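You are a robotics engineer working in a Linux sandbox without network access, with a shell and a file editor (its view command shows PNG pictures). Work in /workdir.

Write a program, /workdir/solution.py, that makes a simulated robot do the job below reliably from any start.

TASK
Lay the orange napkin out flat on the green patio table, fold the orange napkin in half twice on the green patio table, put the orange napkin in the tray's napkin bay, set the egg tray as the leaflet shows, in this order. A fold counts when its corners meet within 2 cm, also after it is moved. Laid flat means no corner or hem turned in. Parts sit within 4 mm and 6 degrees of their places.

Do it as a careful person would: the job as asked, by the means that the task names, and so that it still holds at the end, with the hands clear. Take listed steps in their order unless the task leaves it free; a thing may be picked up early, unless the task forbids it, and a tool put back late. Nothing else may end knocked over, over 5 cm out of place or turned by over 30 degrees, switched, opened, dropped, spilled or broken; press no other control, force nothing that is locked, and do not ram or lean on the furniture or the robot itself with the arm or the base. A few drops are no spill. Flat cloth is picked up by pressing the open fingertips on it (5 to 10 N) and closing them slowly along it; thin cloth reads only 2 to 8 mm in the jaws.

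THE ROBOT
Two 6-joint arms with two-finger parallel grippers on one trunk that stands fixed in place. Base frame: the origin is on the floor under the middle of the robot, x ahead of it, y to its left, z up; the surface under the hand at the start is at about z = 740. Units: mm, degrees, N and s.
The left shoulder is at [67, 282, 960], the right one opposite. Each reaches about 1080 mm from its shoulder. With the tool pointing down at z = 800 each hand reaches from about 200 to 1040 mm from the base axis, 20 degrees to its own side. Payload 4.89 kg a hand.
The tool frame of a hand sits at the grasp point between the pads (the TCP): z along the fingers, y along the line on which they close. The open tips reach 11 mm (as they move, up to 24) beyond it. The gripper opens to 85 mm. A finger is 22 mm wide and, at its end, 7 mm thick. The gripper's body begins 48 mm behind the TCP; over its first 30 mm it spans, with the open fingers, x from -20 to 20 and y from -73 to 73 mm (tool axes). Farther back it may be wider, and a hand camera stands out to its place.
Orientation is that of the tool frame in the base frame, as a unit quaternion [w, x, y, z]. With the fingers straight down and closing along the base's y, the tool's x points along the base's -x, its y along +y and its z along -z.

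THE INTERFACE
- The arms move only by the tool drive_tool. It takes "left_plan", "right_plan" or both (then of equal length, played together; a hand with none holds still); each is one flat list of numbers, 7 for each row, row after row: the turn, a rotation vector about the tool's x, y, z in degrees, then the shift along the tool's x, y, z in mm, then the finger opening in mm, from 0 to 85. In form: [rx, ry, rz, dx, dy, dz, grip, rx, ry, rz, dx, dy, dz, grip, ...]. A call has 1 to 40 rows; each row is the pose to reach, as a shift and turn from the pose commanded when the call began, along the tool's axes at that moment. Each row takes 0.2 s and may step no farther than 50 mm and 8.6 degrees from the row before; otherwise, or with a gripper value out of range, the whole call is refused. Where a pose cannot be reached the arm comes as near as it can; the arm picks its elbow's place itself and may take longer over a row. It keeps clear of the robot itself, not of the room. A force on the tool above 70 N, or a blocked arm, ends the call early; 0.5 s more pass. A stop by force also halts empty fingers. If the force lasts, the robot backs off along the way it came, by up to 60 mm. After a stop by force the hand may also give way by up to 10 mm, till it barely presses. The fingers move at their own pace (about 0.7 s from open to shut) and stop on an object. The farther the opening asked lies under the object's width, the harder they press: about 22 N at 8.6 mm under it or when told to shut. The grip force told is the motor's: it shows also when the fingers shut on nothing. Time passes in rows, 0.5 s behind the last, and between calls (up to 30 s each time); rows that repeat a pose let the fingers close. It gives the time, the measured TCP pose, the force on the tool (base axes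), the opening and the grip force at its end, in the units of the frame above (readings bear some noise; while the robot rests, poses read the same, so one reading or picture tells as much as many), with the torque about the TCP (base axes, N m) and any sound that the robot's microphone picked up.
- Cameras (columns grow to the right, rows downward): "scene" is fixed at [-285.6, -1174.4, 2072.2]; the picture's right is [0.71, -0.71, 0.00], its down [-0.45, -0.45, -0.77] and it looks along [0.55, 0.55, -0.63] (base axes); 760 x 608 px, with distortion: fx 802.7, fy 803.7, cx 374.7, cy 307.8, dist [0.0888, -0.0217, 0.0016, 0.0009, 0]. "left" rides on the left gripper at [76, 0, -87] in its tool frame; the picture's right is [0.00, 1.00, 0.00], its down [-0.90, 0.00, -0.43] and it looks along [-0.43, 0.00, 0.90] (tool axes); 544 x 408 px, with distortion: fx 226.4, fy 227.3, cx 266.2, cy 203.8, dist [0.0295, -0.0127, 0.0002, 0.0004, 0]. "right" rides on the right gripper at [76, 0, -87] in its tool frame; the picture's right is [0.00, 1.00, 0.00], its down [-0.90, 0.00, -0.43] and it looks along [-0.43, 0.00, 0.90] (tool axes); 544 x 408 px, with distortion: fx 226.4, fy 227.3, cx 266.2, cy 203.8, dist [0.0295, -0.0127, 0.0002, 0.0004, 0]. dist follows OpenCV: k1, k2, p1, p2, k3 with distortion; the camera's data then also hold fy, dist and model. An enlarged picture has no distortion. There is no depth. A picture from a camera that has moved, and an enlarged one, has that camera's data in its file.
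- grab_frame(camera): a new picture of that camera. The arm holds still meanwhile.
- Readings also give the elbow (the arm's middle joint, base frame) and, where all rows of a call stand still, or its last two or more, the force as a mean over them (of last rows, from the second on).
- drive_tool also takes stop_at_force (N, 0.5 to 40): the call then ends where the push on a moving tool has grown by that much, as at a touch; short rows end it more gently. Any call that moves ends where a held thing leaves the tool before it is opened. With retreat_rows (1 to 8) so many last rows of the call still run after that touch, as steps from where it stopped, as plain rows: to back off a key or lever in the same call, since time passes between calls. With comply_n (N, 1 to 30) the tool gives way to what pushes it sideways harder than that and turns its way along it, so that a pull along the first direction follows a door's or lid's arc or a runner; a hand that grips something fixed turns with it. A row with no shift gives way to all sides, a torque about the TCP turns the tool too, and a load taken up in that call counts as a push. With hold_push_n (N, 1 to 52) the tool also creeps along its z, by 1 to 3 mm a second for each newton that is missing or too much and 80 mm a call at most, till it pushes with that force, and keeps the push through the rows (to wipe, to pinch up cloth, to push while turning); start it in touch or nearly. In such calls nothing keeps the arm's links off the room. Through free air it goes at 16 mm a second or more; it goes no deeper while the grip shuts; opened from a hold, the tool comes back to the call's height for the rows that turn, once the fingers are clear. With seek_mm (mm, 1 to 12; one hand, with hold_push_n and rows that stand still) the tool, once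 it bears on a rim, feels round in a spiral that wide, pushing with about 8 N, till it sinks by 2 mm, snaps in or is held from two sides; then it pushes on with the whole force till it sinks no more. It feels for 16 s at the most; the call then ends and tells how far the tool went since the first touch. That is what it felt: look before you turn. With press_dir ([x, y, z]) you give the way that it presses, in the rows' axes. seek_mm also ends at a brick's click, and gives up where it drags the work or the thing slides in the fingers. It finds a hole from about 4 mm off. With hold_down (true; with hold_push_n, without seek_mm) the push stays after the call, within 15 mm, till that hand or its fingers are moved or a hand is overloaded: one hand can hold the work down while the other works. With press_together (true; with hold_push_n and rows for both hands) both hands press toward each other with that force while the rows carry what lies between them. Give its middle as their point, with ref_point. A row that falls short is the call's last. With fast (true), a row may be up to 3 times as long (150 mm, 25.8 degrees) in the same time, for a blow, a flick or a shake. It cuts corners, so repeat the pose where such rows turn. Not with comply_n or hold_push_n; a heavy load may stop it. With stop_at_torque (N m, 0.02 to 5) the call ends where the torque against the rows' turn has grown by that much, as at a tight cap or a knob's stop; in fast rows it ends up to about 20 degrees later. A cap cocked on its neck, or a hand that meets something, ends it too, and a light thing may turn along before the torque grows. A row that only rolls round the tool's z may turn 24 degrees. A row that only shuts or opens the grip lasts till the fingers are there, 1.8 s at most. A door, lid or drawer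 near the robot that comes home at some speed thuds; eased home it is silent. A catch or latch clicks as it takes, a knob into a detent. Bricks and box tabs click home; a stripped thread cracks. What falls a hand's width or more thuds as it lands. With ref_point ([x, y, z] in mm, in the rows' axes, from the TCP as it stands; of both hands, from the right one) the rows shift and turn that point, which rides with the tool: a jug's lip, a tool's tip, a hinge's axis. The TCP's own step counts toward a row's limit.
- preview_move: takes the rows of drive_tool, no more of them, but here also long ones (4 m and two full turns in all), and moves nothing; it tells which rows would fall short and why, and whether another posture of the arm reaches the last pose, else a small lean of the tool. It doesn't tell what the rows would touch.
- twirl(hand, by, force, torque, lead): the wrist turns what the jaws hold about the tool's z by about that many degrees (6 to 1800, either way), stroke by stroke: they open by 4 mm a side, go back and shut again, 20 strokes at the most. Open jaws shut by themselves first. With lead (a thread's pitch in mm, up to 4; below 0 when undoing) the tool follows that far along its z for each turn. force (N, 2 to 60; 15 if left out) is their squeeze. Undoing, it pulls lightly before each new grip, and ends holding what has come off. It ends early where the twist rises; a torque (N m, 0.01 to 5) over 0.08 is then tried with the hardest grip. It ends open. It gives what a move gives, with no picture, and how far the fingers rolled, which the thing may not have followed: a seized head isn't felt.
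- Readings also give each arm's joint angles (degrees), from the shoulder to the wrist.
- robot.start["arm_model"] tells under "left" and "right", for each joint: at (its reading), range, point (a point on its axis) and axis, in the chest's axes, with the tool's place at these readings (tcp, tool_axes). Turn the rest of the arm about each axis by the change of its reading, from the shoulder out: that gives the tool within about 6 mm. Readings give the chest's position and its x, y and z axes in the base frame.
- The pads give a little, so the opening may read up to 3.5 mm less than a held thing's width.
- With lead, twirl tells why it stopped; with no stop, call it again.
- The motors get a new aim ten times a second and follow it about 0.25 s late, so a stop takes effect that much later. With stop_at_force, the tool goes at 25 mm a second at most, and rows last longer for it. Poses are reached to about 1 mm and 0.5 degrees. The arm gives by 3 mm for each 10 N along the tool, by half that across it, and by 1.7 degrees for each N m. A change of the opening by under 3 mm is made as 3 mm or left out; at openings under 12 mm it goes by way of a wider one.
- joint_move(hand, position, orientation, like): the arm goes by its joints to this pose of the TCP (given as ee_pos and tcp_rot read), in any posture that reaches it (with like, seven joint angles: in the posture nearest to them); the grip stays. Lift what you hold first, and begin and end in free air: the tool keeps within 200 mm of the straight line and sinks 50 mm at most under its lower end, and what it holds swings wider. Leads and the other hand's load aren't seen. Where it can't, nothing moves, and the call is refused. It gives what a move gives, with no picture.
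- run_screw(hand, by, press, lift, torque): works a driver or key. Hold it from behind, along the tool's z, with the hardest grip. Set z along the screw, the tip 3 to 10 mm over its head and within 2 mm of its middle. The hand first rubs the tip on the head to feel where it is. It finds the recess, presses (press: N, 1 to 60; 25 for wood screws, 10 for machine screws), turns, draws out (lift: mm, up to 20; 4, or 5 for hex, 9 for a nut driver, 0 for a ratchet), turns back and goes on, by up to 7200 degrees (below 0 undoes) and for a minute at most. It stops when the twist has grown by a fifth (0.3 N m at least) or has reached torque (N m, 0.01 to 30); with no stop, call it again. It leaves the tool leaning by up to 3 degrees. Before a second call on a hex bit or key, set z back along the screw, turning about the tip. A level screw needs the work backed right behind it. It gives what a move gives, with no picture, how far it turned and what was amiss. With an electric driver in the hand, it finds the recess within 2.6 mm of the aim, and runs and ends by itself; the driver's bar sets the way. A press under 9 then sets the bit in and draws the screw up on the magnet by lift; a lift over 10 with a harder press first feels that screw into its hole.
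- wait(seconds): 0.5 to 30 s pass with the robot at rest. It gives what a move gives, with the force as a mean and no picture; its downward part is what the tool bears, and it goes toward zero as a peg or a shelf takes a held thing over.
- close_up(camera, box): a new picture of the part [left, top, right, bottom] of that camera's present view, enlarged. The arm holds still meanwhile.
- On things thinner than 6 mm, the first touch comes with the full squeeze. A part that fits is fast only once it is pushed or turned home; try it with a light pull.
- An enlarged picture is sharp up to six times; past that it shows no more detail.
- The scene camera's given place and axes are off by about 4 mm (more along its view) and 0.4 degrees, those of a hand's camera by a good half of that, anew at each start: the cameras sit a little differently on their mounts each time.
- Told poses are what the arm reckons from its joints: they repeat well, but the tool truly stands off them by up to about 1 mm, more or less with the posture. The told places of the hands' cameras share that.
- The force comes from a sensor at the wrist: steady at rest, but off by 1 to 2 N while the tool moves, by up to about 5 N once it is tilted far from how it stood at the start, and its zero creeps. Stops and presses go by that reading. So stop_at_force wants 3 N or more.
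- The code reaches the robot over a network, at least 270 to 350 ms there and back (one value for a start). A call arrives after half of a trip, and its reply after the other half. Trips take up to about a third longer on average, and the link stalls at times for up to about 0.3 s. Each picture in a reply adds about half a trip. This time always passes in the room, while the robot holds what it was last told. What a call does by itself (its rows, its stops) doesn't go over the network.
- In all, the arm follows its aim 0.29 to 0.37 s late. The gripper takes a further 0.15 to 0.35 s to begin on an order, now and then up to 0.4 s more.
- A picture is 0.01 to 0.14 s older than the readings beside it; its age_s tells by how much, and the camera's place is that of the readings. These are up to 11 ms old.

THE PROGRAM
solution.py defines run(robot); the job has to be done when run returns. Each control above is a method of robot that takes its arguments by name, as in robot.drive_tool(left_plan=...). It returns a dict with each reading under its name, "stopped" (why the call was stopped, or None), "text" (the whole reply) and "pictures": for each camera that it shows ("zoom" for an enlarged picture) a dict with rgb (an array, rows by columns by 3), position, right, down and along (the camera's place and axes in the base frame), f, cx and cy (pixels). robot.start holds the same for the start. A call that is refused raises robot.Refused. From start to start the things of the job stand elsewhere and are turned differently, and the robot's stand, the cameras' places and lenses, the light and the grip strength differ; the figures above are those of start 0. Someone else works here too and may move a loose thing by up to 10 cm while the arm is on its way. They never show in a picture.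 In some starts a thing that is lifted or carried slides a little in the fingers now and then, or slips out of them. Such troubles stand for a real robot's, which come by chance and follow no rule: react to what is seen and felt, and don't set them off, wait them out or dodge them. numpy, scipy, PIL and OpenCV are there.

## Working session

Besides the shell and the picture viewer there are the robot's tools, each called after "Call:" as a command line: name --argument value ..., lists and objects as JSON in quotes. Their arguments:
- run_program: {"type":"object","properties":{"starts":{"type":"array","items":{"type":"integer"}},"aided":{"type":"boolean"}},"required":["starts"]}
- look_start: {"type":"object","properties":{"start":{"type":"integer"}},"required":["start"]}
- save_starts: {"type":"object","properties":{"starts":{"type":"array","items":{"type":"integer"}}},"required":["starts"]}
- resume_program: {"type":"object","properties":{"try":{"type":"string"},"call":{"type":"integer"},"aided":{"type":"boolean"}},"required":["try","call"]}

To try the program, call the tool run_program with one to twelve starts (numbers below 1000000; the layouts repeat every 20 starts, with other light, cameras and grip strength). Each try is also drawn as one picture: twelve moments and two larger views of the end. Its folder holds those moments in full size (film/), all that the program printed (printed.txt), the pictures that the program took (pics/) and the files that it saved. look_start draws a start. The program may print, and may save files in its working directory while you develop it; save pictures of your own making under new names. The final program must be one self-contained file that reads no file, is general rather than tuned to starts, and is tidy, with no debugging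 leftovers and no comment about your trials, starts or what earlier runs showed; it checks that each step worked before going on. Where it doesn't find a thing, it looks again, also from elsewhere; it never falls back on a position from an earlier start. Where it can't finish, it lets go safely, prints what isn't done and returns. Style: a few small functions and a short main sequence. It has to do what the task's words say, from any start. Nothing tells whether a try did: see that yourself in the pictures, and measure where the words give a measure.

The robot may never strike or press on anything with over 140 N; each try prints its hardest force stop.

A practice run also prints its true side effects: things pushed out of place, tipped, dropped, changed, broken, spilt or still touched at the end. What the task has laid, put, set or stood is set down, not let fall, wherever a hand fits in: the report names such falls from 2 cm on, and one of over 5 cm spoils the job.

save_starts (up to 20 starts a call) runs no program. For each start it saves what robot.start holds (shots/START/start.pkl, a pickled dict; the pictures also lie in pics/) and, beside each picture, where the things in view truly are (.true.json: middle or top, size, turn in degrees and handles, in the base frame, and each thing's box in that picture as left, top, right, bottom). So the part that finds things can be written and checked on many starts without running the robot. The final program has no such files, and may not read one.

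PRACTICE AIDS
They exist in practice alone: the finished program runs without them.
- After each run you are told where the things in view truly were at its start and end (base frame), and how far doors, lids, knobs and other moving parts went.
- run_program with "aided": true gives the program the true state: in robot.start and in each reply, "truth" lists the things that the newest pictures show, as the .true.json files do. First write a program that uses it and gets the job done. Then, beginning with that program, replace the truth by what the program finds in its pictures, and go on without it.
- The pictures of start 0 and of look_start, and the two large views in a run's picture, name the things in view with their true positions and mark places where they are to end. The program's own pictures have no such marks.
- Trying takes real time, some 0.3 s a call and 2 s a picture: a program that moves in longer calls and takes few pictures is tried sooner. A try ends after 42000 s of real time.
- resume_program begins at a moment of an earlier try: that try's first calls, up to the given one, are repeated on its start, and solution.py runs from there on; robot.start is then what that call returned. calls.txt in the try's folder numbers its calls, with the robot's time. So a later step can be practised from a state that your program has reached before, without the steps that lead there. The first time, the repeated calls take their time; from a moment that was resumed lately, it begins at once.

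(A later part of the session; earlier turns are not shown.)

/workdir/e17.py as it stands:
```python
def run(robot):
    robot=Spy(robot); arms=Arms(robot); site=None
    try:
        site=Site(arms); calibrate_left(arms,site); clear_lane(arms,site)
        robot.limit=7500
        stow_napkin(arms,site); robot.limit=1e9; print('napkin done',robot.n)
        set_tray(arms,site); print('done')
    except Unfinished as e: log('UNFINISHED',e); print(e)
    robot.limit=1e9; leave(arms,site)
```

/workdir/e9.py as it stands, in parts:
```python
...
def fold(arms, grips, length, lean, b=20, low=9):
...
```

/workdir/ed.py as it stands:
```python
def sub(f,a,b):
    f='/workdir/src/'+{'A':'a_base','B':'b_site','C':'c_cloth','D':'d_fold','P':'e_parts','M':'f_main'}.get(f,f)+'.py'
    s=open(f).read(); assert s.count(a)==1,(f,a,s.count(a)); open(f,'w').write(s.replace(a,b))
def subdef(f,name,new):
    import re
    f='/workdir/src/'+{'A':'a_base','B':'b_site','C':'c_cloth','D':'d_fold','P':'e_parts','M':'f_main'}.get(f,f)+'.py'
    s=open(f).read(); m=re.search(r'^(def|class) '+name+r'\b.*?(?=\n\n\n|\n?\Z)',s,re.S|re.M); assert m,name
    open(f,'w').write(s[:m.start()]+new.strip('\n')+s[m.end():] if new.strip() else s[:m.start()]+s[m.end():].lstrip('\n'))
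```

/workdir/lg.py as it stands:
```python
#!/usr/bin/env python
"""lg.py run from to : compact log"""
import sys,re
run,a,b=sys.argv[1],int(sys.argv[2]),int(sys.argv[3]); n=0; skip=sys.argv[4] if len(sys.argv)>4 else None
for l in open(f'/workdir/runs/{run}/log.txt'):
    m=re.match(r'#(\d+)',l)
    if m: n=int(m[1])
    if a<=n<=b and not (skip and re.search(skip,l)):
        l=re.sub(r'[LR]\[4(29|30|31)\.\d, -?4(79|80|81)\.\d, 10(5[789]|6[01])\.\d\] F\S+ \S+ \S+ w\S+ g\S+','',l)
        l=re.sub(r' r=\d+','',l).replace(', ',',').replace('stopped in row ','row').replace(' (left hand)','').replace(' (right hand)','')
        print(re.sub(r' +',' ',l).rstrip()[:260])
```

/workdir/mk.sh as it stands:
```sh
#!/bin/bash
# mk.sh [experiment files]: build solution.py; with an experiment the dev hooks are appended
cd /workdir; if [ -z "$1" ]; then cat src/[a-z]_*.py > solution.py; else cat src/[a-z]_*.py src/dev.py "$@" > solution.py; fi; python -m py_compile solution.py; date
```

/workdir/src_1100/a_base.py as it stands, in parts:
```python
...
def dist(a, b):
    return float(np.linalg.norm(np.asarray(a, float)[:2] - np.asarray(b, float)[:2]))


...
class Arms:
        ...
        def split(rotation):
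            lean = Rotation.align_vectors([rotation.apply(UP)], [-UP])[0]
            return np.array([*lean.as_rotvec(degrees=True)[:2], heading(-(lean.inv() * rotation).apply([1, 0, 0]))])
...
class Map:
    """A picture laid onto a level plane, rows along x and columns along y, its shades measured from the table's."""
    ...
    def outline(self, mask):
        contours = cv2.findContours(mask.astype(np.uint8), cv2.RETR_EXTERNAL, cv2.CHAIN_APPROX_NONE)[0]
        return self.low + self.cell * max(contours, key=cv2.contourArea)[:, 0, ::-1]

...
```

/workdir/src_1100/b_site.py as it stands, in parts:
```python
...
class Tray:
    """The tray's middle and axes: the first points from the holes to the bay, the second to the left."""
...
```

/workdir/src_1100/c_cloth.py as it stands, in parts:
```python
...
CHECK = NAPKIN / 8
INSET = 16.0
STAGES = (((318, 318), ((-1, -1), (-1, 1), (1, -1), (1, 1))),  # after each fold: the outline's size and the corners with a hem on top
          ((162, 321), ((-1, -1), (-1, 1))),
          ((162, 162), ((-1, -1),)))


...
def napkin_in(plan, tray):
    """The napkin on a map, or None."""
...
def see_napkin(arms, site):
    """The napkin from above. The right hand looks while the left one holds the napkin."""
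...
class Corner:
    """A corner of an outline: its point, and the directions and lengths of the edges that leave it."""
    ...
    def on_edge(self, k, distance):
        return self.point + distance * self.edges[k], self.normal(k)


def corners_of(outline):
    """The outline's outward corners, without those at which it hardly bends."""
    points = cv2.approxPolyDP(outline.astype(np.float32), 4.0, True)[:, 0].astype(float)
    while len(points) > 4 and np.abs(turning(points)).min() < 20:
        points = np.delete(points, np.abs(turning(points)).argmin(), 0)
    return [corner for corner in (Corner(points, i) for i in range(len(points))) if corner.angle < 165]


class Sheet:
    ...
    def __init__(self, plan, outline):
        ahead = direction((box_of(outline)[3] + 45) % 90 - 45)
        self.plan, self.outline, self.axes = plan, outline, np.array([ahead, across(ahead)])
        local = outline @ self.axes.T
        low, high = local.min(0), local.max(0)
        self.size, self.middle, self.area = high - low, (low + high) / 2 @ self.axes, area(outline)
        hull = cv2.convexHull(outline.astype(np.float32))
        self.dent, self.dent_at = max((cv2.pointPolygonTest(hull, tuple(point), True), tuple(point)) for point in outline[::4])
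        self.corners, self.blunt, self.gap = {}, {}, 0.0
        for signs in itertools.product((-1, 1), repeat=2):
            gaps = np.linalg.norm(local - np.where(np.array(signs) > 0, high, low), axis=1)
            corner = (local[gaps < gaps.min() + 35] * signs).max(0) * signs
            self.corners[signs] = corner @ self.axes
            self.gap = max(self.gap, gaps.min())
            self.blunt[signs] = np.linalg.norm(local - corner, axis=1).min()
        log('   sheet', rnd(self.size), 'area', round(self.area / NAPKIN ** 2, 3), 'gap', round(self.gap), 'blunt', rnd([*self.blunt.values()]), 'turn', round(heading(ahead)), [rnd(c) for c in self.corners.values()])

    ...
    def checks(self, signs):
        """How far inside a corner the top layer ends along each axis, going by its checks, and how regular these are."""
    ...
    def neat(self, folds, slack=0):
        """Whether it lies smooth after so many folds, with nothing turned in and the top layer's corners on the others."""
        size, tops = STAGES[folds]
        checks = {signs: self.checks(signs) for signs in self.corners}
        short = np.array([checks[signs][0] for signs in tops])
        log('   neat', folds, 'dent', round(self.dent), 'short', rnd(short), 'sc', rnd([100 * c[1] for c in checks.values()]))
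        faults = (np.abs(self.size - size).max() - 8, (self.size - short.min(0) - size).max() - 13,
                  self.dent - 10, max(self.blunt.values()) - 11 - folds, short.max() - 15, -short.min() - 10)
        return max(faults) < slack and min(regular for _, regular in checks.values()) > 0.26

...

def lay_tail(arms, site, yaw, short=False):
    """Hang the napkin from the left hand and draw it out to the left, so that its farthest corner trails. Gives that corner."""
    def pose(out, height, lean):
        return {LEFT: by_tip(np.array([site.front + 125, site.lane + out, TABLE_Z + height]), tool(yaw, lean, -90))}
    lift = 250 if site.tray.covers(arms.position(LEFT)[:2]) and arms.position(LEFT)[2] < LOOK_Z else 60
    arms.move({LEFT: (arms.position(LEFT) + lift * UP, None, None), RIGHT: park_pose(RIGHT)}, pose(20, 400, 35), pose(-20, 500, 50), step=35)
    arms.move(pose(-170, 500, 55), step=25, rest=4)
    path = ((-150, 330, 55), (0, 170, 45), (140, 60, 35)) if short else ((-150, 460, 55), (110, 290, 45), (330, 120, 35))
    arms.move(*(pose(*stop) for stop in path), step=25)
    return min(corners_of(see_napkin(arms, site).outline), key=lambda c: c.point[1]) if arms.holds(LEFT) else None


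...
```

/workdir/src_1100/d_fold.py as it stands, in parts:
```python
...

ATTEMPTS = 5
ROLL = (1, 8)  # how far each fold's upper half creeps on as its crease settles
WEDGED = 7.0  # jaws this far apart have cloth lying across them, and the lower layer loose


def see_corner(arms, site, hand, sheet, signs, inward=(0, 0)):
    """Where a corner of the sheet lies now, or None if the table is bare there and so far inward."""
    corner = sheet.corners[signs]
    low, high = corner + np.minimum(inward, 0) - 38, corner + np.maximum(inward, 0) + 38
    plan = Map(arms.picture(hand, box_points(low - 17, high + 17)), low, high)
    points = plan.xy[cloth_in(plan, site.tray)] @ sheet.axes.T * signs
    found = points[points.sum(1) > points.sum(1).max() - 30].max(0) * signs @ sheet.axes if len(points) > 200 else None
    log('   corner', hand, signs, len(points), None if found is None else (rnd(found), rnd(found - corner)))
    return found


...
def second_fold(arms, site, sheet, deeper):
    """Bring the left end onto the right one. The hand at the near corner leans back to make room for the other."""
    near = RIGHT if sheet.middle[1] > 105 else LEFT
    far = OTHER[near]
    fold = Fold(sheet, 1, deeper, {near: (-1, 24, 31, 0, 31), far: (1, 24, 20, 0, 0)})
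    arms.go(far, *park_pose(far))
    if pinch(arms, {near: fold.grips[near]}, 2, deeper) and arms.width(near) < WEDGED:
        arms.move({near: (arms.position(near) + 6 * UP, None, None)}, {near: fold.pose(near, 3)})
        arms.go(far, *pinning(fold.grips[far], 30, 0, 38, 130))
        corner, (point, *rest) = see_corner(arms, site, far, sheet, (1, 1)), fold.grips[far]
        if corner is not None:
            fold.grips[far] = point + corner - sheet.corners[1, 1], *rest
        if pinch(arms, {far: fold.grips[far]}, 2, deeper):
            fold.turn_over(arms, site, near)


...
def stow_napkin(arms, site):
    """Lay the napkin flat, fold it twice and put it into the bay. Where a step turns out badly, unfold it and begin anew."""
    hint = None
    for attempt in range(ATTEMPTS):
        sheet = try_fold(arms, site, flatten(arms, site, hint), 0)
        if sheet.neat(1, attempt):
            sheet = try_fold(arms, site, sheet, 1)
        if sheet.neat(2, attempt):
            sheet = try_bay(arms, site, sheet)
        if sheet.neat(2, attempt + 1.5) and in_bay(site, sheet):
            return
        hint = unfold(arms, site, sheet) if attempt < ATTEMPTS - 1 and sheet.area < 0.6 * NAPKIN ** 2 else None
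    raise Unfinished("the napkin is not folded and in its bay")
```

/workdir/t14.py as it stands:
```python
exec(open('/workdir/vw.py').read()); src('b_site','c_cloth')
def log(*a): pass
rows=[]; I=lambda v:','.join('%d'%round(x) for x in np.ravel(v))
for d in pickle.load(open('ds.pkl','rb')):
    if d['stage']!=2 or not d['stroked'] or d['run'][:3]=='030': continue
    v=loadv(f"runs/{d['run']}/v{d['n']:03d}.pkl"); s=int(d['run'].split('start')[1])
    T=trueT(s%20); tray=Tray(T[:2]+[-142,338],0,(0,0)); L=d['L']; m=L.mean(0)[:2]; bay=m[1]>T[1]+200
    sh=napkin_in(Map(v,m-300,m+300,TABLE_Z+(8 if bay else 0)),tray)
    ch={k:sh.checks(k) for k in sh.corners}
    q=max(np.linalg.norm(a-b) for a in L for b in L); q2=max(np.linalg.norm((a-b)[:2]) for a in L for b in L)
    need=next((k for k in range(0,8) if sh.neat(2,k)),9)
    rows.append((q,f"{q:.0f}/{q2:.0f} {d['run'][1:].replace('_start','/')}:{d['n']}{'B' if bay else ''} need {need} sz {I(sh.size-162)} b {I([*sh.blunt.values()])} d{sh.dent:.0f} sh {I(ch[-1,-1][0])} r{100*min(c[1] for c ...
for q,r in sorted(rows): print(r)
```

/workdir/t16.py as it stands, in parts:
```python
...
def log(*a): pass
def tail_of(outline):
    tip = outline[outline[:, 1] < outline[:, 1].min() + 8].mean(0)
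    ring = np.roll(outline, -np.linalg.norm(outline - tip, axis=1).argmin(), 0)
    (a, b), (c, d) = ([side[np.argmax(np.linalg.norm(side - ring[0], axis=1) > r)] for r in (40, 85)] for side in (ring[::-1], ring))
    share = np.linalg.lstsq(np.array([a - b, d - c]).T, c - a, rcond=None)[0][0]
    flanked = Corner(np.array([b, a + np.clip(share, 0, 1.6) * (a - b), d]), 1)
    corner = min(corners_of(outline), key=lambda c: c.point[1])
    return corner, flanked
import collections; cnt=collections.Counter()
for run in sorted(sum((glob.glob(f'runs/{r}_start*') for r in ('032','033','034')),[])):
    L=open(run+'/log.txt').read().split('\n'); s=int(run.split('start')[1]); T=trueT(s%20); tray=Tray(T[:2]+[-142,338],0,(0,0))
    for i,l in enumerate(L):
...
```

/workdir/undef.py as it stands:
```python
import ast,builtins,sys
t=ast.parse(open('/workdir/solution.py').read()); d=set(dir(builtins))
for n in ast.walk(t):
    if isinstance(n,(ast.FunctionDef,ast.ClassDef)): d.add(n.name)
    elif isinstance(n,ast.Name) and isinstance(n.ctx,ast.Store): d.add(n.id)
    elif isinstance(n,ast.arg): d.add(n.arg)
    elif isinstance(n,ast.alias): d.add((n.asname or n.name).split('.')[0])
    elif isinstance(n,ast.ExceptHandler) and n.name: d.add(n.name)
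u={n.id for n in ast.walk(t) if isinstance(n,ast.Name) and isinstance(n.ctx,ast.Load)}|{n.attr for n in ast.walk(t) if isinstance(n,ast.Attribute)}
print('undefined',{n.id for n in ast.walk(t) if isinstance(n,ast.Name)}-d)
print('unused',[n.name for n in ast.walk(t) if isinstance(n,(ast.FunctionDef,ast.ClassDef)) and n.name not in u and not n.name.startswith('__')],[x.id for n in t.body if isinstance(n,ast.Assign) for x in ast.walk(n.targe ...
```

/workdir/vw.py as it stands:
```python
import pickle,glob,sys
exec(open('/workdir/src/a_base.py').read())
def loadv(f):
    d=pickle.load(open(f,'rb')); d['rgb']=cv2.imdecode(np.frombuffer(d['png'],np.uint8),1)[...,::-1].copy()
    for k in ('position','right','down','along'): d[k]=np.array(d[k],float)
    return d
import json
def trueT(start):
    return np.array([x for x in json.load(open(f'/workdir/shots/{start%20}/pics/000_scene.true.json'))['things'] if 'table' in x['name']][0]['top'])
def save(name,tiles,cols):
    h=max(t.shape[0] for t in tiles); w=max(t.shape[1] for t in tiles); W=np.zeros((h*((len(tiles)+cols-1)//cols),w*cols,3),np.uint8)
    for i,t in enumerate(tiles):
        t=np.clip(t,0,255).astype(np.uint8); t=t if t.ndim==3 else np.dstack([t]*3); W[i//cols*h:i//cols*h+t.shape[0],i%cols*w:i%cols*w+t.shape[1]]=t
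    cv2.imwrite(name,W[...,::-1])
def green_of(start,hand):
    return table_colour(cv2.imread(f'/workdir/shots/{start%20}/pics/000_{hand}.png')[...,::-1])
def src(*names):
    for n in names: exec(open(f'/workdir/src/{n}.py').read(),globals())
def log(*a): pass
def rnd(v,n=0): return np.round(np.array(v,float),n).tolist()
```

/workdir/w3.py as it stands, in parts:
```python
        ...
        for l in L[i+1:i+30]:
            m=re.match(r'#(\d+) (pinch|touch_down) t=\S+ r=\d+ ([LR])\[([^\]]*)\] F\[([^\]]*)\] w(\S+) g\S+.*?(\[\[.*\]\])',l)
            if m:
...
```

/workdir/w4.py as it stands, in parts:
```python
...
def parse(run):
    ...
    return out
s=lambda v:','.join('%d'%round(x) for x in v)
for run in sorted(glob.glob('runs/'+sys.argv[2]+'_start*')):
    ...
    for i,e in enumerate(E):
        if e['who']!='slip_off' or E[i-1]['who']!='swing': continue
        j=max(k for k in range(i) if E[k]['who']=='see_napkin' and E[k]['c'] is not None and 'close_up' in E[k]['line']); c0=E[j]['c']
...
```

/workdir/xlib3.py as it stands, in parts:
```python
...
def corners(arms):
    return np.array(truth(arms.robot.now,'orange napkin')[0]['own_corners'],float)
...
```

```bash
cd /workdir && cat > w8.py <<'EOF'
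exec(open('w4.py').read().split("s=lambda")[0])
for run in sorted(glob.glob('runs/03[234]_start*')):
    E=parse(run)
    for i,e in enumerate(E):
        if e['who']=='swing' and len(e['h'])==2 and E[i-1]['who']=='pinch' and dist(e['h']['L'][0],e['h']['R'][0])<200 if (dist:=lambda a,b:np.linalg.norm(a-b)) else 0:
            sw=[x for x in E[i:i+8] if x['who'] in('swing','slip_off')]
            F=[max(np.linalg.norm(ast.literal_eval('['+f+']')) for f in re.findall(r'F\[([^\]]*)\]',x['line'])) for x in sw]
            note=[x.get('note','') for x in E[i-12:i] if x['who']=='see_corner']
            print(run[5:].replace('_start','/'),e['n'],'near',min(e['h'],key=lambda h:e['h'][h][0][0]),'d',(e['h']['R'][0]-e['h']['L'][0]).round().astype(int)[:2],'F',np.round(F).astype(int),note[-1].split('], ')[-1] if note else '')
EOF
python w8.py | sort -t'[' -k2 | awk '{print}' | cut -c1-110; ./lg.py 034_start43 296 311 | cut -c1-200
```

```text
033/22 304 near R d [-102   -3] F [1 2 2 2] [-21, -2])
034/50 453 near R d [-107    1] F [1 1 2 2] [-12, -4])
032/28 276 near R d [-107   -1] F [2 3 3 3] [-10, -2])
033/27 190 near R d [-107   -2] F [2 4 4 4] [-11, 4])
034/42 176 near R d [-108   -8] F [3 3 3 3] [-14, 6])
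033/30 270 near R d [-112    0] F [2 3 3 3] [-10, 2])
033/28 141 near R d [-112   -4] F [2 3 4 3] [-11, 4])
033/28 306 near R d [-112   -5] F [1 2 3 3] [-12, 0])
032/27 340 near R d [-112   -9] F [3 4 4 4] [-7, -3])
033/30 157 near R d [-113   -6] F [1 2 2 2] [-9, 4])
034/50 425 near R d [-114    0] F [1 2] [-9, -3])
034/42 361 near R d [-114  -10] F [2 6] [-8, -1])
034/42 393 near R d [-114  -11] F [2 3 4 3] [-9, 4])
034/47 198 near R d [-98   0] F [ 1  4 10 10] [-23, 2])
034/47 372 near L d [101   8] F [2 3 4 4] [-16, 1])
034/44 270 near L d [104   1] F [1 2 2 2] [-16, 1])
033/32 154 near L d [104   4] F [1 1 2 2] [-17, 1])
034/59 303 near L d [104  -4] F [5 4 5 5] [-16, 4])
034/54 317 near L d [105   1] F [1 2 2 2] [-18, 0])
032/35 183 near L d [105   6] F [2 3 3 2] [-15, -1])
034/40 207 near L d [105  -8] F [1 3 2 2] [-18, 3])
033/37 322 near L d [105  12] F [2 2 3 3] [-16, -2])
033/29 342 near L d [107   3] F [1 2 2 1] [-13, -4])
034/54 198 near L d [107  -7] F [1 1 1 1] [-16, -3])
033/25 181 near L d [107  14] F [1 3 3 3] [-10, -2])
032/20 282 near L d [108   9] F [2 3 3 3] [-15, -4])
032/23 313 near L d [108  -8] F [2 2 2 2] [-8, -1])
032/34 294 near L d [109   2] F [2 3 3 2] [-11, 7])
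034/54 472 near L d [110   2] F [1 2 2 2] [-13, 0])
032/32 310 near L d [110   3] F [1 2 2 2] [-11, -6])
032/26 157 near L d [110  -3] F [1 2 3 3] [-8, 2])
033/36 228 near L d [110  11] F [1 3 2 2] [-11, 3])
034/46 149 near L d [111   1] F [2 2 2 2] [-10, 5])
034/55 208 near L d [111   4] F [1 2 1 1] [-11, -6])
032/26 324 near L d [111   4] F [1 3 2 2] [-9, 0])
032/39 287 near L d [111  -2] F [1 2 2 2] [-10, 0])
034/43 167 near L d [111  -4] F [1 2 2 2] [-12, 5])
033/33 141 near L d [111  10] F [2 2 1 1] [-10, 1])
033/38 130 near L d [113   1] F [2 3 3 4] [-10, 1])
032/24 245 near L d [113  -3] F [2 2 1 1] [-11, -2])
034/51 169 near L d [113 -12] F [1 2 1 1] [-7, 1])
034/40 528 near L d [114   2] F [1 2 3 3] [-9, 3])
034/52 158 near L d [114   3] F [1 4 4 4] [-6, 4])
033/21 218 near L d [114   4] F [1 1 2 1] [-8, 0])
032/31 163 near L d [114   4] F [2 2 3 3] [-8, 2])
034/43 453 near L d [114   6] F [2 2 2 2] [-8, -2])
032/23 174 near L d [114 -12] F [1 2 2 2] [-13, 1])
034/59 169 near L d [118   1] F [4 4 4 4] [-10, 3])
034/43 312 near L d [96  4] F [28 61  4  3] [-28, 7])
#296 bring t=779.4 L[670.1,28.4,1164.3] F[-0.3,-0.2,0.1] w85.3 g0.2
#297 see_napkin close_up [[467,197,743],[465,201,741],[442,-115,741],[450,-114,753]] 0.51 754.0
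 sheet [161,322] area 0.508 gap 4 blunt [3,3,3,3] turn -4 [[439,-118],[463,203],[599,-130],[622,191]]
 neat 1 dent 3 short [[6,-2],[2,5]] sc [32,33,33,34]
#298 second_fold t=781.1 [[467,197,743],[465,201,741],[442,-115,741],[450,-114,753]]
#299 pinch t=785.1 L[485.6,192.5,801.2] F[-0.6,0.0,0.6] w37.4 g0.1 [[467,197,743],[465,201,741],[442,-115,741],[450,-114,753]] M[0.01,-0.08,0.01] M[-0.05,0.11,0.03]
#300 touch_down t=788.3 L[486.8,191.1,763.6] F[-0.2,0.1,2.4] w37.4 g0.1 STOP row11: touch [[466,196,744],[465,200,741],[442,-115,741],[450,-114,753]]
#301 pinch t=790.5 L[486.9,190.9,763.4] F[-1.9,1.4,11.3] w37.4 g0.6 [[466,196,744],[465,200,741],[442,-115,741],[450,-114,753]] M[0.0,0.17,-0.01]
 level 1.7 -5 [-1.3,1.4,10.7]
#302 pinch t=794.8 L[485.3,175.1,765.0] F[1.6,0.3,4.1] w2.5 g43.5 [[470,175,754],[468,178,740],[442,-110,741],[450,-109,753]] M[-0.1,0.01,0.02]
#303 pinch t=796.5 L[484.3,174.9,765.2] F[0.2,0.3,2.3] w2.5 g43.7 [[469,175,754],[467,178,740],[442,-110,741],[450,-109,753]] M[-0.04,0.0,-0.01]
#304 second_fold t=798.7 L[472.6,172.3,768.5] F[0.0,0.1,2.1] w2.5 g43.6 [[464,173,754],[469,176,740],[442,-111,741],[450,-109,753]]
#305 second_fold t=803.8 R[597.3,181.9,893.8] F[0.3,0.7,-0.5] w38.5 g0.1 [[464,173,754],[469,176,740],[442,-111,741],[450,-109,753]]
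#306 see_corner close_up [[464,173,754],[469,176,740],[442,-111,741],[450,-109,753]] 0.46 776.0
 corner right (1,1) 228 ([594,199],[-28,7])
#307 pinch t=807.6 R[568.5,190.9,800.1] F[0.5,0.4,-0.5] w38.5 g0.0 [[464,173,754],[469,176,740],[442,-111,741],[450,-109,753]] M[-0.03,0.07,0.04]
#308 touch_down t=810.7 R[569.4,191.6,763.9] F[0.2,0.9,1.3] w36.0 g0.4 STOP row11: touch [[464,173,754],[469,176,740],[443,-111,741],[451,-110,753]]
#309 pinch t=812.9 R[569.3,192.2,763.6] F[-0.7,1.0,13.0] w36.4 g1.9 [[464,173,754],[469,176,740],[443,-111,741],[451,-110,753]] M[0.09,0.15,0.03]
 level 1.7 8 [-1.2,0.6,13.5]
#310 pinch t=816.5 R[567.9,176.2,765.0] F[1.4,9.4,11.5] w2.5 g16.4 [[464,172,754],[468,176,740],[447,-112,741],[455,-110,753]] M[-0.67,0.22,-0.53]
#311 pinch t=818.1 R[567.9,175.7,765.0] F[1.3,8.5,8.9] w2.5 g16.4 [[464,172,754],[468,176,740],[447,-112,741],[455,-110,753]] M[-0.61,0.18,-0.46]
```

```bash
cd /workdir && cat > p4.py <<'EOF'
from ed import *
sub('D','ROLL = (1, 8)','ROLL = (1, 4)')
sub('D','ATTEMPTS = 5\n','SLACKS = (0, 0, 0.5, 1, 2, 3, 5, 8)  # by how much each attempt may miss a neat fold\n')
sub('D','WEDGED = 7.0  #','ROOM = 95.0  # two grips on the short edge have to be this far apart\nWEDGED = 7.0  #')
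sub('D','(-1, 24, 31, 0, 31)','(-1, 24, 29, 0, 31)')
sub('D','''        if corner is not None:
            fold.grips[far] = point + corner - sheet.corners[1, 1], *rest
''','''        point = point if corner is None else point + corner - sheet.corners[1, 1]
        fold.grips[far] = point + max(0, ROOM - (point - fold.grips[near][0]) @ sheet.axes[0]) * sheet.axes[0], *rest
''')
sub('D','''    for attempt in range(ATTEMPTS):
''','''    for slack in SLACKS:
''')
sub('D','sheet.neat(1, attempt)','sheet.neat(1, slack)')
sub('D','sheet.neat(2, attempt):','sheet.neat(2, slack):')
sub('D','sheet.neat(2, attempt + 1.5)','sheet.neat(2, slack + 2)')
sub('D','if attempt < ATTEMPTS - 1 and','if slack < SLACKS[-1] and')
sub('C','''STAGES = (((318, 318), ((-1, -1), (-1, 1), (1, -1), (1, 1))),  # after each fold: the outline's size and the corners with a hem on top
          ((162, 321), ((-1, -1), (-1, 1))),
          ((162, 162), ((-1, -1),)))
''','''SIGNS = tuple(itertools.product((-1, 1), repeat=2))
# After each fold: the outline's size, the corners with a hem on top, how blunt each corner may be, how far inside the hem may end.
STAGES = (((318, 318), SIGNS, (11, 11, 11, 11), (-15, 15)),
          ((162, 321), SIGNS[:2], (12, 12, 12, 12), (-15, 14)),
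          ((162, 161.5), SIGNS[:1], (12.5, 13, 14, 22), (-6.5, 12.5)))
''')
sub('C','for signs in itertools.product((-1, 1), repeat=2):','for signs in SIGNS:')
sub('C','size, tops = STAGES[folds]','size, tops, bluntest, (least, most) = STAGES[folds]')
sub('C','short = np.array([checks[signs][0] for signs in tops])','short = (np.array([checks[signs][0] for signs in tops]) - least) % CHECK + least')
sub('C','self.dent - 10, max(self.blunt.values()) - 11 - folds, short.max() - 15, -short.min() - 10)','self.dent - 10, np.subtract([*self.blunt.values()], bluntest).max(), short.max() - most, -short.min() - 10)')
sub('C','''def lay_tail(''','''def tail_of(outline):
    """The outline's corner farthest to the right. Where its tip is curled, the corner that its flanks would form."""
    corner = min(corners_of(outline), key=lambda c: c.point[1])
    tip = outline[outline[:, 1] < outline[:, 1].min() + 8].mean(0)
    ring = np.roll(outline, -np.linalg.norm(outline - tip, axis=1).argmin(), 0)
    (a, b), (c, d) = ([side[np.argmax(np.linalg.norm(side - ring[0], axis=1) > r)] for r in (40, 85)] for side in (ring[::-1], ring))
    onward = np.linalg.lstsq(np.array([a - b, d - c]).T, c - a, rcond=None)[0][0]
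    return corner if corner.angle < 120 else Corner(np.array([b, a + np.clip(onward, 0, 1.2) * (a - b), d]), 1)


def lay_tail(''')
sub('C','return min(corners_of(see_napkin(arms, site).outline), key=lambda c: c.point[1]) if','return tail_of(see_napkin(arms, site).outline) if')
EOF
PYTHONPATH=. python p4.py && python t14.py | awk '{q=$1; sub(/\/.*/,"",q); k=(q<=20?"good":(q<=22?"edge":"bad")); c[k" need "$4]++} END{for(k in c) print k, c[k]}' | sort; python t14.py | awk '{q=$1; sub(/\/.*/,"",q); if ((q<=20 && $4>0) || (q>20 && $4<3)) print}' | cut -c1-110
```

```text
bad need 0 5
bad need 1 2
bad need 2 2
bad need 5 2
bad need 6 8
bad need 7 2
bad need 9 32
edge need 0 4
edge need 1 1
edge need 2 1
edge need 3 1
edge need 4 1
edge need 7 1
edge need 9 3
good need 0 37
good need 1 2
good need 3 4
good need 4 1
good need 5 3
good need 9 13
9/8 34/42:415 need 0 sz 1,-3 b 3,3,3,3 d4 sh 1,4 r34 L2 -2,0 L3 0,7 L4 1,7
16/13 32/31:185 need 5 sz 7,3 b 4,2,18,3 d8 sh 1,3 r31 L2 1,0 L3 -11,4 L4 -6,-5
17/15 34/46:171 need 1 sz 3,4 b 9,2,4,4 d6 sh 7,13 r32 L2 -4,4 L3 5,-8 L4 1,-2
18/15 34/47:220 need 3 sz 7,6 b 15,4,15,6 d6 sh 0,10 r30 L2 4,3 L3 1,2 L4 -10,9
18/13 31/2:285 need 3 sz 11,6 b 8,1,9,5 d7 sh 7,0 r33 L2 -5,0 L3 7,0 L4 7,-5
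18/14 31/12:218B need 3 sz -2,-1 b 5,5,9,7 d9 sh 15,-1 r32 L2 -1,0 L3 6,-8 L4 12,-5
18/14 31/12:220B need 3 sz -1,-1 b 5,5,10,6 d10 sh 15,-1 r31 L2 -1,0 L3 6,-8 L4 12,-5
19/17 33/28:328 need 1 sz 4,2 b 10,3,9,3 d4 sh 13,1 r32 L2 -9,-2 L3 2,-15 L4 2,-13
20/17 32/20:304 need 4 sz 12,3 b 4,3,17,3 d8 sh -2,4 r31 L2 3,-1 L3 -10,0 L4 -13,-6
20/20 33/32:176 need 9 sz 2,9 b 13,2,4,9 d6 sh -8,-15 r28 L2 5,0 L3 6,-8 L4 -4,9
20/16 31/12:210B need 5 sz -3,1 b 5,5,9,7 d8 sh 17,1 r32 L2 -1,1 L3 6,-7 L4 14,-4
20/16 31/12:212B need 5 sz -2,1 b 7,4,9,6 d10 sh 17,3 r31 L2 -1,1 L3 6,-7 L4 14,-4
22/15 31/10:181 need 0 sz 8,1 b 10,2,10,4 d5 sh 11,0 r34 L2 -6,1 L3 8,-1 L4 9,0
22/16 31/10:203B need 0 sz 4,-2 b 10,3,11,9 d7 sh 12,3 r33 L2 -2,1 L3 13,0 L4 14,3
22/16 31/10:205B need 0 sz 4,0 b 9,1,11,8 d5 sh 12,3 r32 L2 -2,1 L3 13,0 L4 14,3
22/19 33/38:152 need 0 sz 2,6 b 3,3,4,3 d3 sh 2,0 r32 L2 -4,-1 L3 -2,-19 L4 1,-19
22/20 31/7:238 need 1 sz 4,1 b 4,4,8,6 d5 sh 13,4 r32 L2 2,-1 L3 5,-13 L4 19,-5
22/20 31/7:240 need 2 sz 8,6 b 2,3,7,4 d5 sh 14,6 r30 L2 2,-1 L3 5,-13 L4 19,-5
23/14 34/54:232B need 1 sz -3,-3 b 4,7,6,19 d11 sh -3,5 r32 L2 0,3 L3 6,-1 L4 4,13
24/17 31/10:195B need 0 sz 4,-4 b 8,2,11,9 d5 sh 12,0 r33 L2 -2,2 L3 13,3 L4 15,5
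24/17 31/10:197B need 0 sz 4,0 b 7,1,11,8 d6 sh 10,3 r32 L2 -2,2 L3 13,3 L4 15,5
27/27 33/36:250 need 2 sz 0,9 b 13,2,8,3 d3 sh 2,10 r32 L2 -9,2 L3 7,-20 L4 -3,-6
28/28 33/28:163 need 1 sz 1,8 b 9,2,7,3 d4 sh -1,7 r33 L2 -3,2 L3 9,-23 L4 -1,-14
28/28 34/47:406B need 0 sz -4,-5 b 10,3,11,9 d9 sh -2,3 r30 L2 10,3 L3 -6,26 L4 -7,5
29/29 34/47:394 need 0 sz 3,-1 b 8,4,7,5 d8 sh -1,0 r32 L2 7,0 L3 -5,26 L4 -10,5
30/29 33/28:176B need 2 sz 2,7 b 14,5,7,11 d7 sh 3,11 r33 L2 -1,1 L3 16,-23 L4 8,-12
104/104 32/23:335 need 9 sz 1,5 b 2,2,19,3 d7 sh 1,4 r25 L2 -1,2 L3 -8,-13 L4 46,76
122/122 33/30:292 need 9 sz 2,7 b 4,3,15,3 d5 sh 8,-12 r20 L2 -1,5 L3 -2,-12 L4 52,97
152/152 33/37:216 need 9 sz 3,55 b 28,17,64,40 d27 sh 6,4 r11 L2 99,115 L3 10,3 L4 98,78
152/152 33/30:179 need 9 sz 3,5 b 5,3,15,3 d5 sh 11,-7 r23 L2 -5,1 L3 -7,-10 L4 87,109
158/158 31/1:212B need 9 sz 2,-2 b 10,1,3,16 d8 sh 6,0 r19 L2 1,1 L3 4,-9 L4 117,102
158/158 31/1:214B need 9 sz 5,1 b 9,1,5,15 d7 sh 6,1 r18 L2 1,1 L3 4,-9 L4 117,102
159/159 31/1:220B need 9 sz 1,-2 b 9,1,8,15 d9 sh 6,0 r20 L2 1,1 L3 4,-9 L4 117,103
159/159 31/1:222B need 9 sz 4,2 b 8,1,3,14 d8 sh 5,0 r18 L2 1,1 L3 4,-9 L4 117,103
166/166 31/18:190 need 9 sz 1,-4 b 5,2,10,4 d2 sh 4,-9 r13 L2 2,-1 L3 2,-6 L4 109,121
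166/166 31/18:192 need 9 sz 6,-1 b 4,1,7,3 d3 sh 4,-9 r14 L2 2,-1 L3 2,-6 L4 109,121
174/174 31/1:198 need 9 sz 2,2 b 2,2,8,5 d7 sh 1,3 r11 L2 0,2 L3 1,-13 L4 112,121
174/174 31/1:200 need 9 sz 9,8 b 2,1,5,9 d7 sh 2,4 r10 L2 0,2 L3 1,-13 L4 112,121
```

```bash
cd /workdir && PYTHONPATH=. python -c "
from ed import *
sub('C','((162, 161.5), SIGNS[:1]','((162.5, 160.5), SIGNS[:1]')" && sed 's/robot.limit=7500/robot.limit=9000/; s/        set_tray(arms,site); print(.done.)//' e17.py > e18.py && cat e18.py && ./mk.sh e18.py && python undef.py 2>&1 | tail -5; cat k3.py | head -20
```

```text
def run(robot):
    robot=Spy(robot); arms=Arms(robot); site=None
    try:
        site=Site(arms); calibrate_left(arms,site); clear_lane(arms,site)
        robot.limit=9000
        stow_napkin(arms,site); robot.limit=1e9; print('napkin done',robot.n)

    except Unfinished as e: log('UNFINISHED',e); print(e)
    robot.limit=1e9; leave(arms,site)
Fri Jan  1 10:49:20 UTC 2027
undefined set()
unused ['true_T'] []
exec(open('/workdir/fake.py').read())
exec(open('/workdir/vw.py').read().replace("exec(open('/workdir/src/a_base.py').read())",""))
def see_corner(*a): return None
def sh(run,n):
    v=loadv(f'runs/{run}/v{n:03d}.pkl'); return napkin_in(Map(v,(200,-500),(1100,600)),s.tray)
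s=FSite((830,70)); r=Fake(); a=Arms(r); a.move({h:park_pose(h) for h in HANDS})
seq=[sh('031_start9',n) for n in (139,139,145,164,177,177,177,215,215,215,215,215,215)]
def see_napkin(a,s): return seq.pop(0)
x=smooth(a,s,see_napkin(a,s)); print(x.neat(0))
x=try_fold(a,s,x,0); print(x.neat(1))
x=try_fold(a,s,x,1); print(x.neat(2),len(seq))
try: print(unfold(a,s,x))
except Exception as e: import traceback; traceback.print_exc()
report((830,70),r)
```

```bash
cd /workdir && python k3.py 2>&1 | tail -12 | cut -c1-200; cat > t17.py <<'EOF'
exec(open('/workdir/vw.py').read()); src('b_site','c_cloth')
T=trueT(10); tray=Tray(T[:2]+[-142,338],0,(0,0))
for n in (81,99,135,153,158,333):
    v=loadv(f'runs/034_start50/v{n:03d}.pkl'); low,high=np.array([T[0]-380,T[1]-250]),np.array([T[0]+95,T[1]+230])
    t=tail_of(napkin_in(Map(v,low-[35,70],high+[70,110]),tray).outline); far=int(t.edges[1][0]>t.edges[0][0])
    print(n,rnd(t.point),round(t.angle),rnd(t.lengths),rnd(t.on_edge(far,min(75,t.lengths[far]-5)),1))
EOF
python t17.py
```

```text
False
False
False 4
None
(830, 70)
81 [564.0, 92.0] 55 [84.0, 98.0] [[617.4, 145.4], [0.7, -0.7]]
99 [534.0, 73.0] 66 [105.0, 119.0] [[591.1, 120.8], [0.6, -0.8]]
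135 [605.0, 100.0] 89 [100.0, 98.0] [[657.7, 153.3], [0.7, -0.7]]
153 [623.0, 98.0] 88 [100.0, 94.0] [[677.3, 149.9], [0.7, -0.7]]
158 [617.0, 73.0] 78 [104.0, 105.0] [[657.0, 136.7], [0.8, -0.5]]
333 [564.0, 115.0] 89 [21.0, 156.0] [[623.1, 161.1], [0.6, -0.8]]
```

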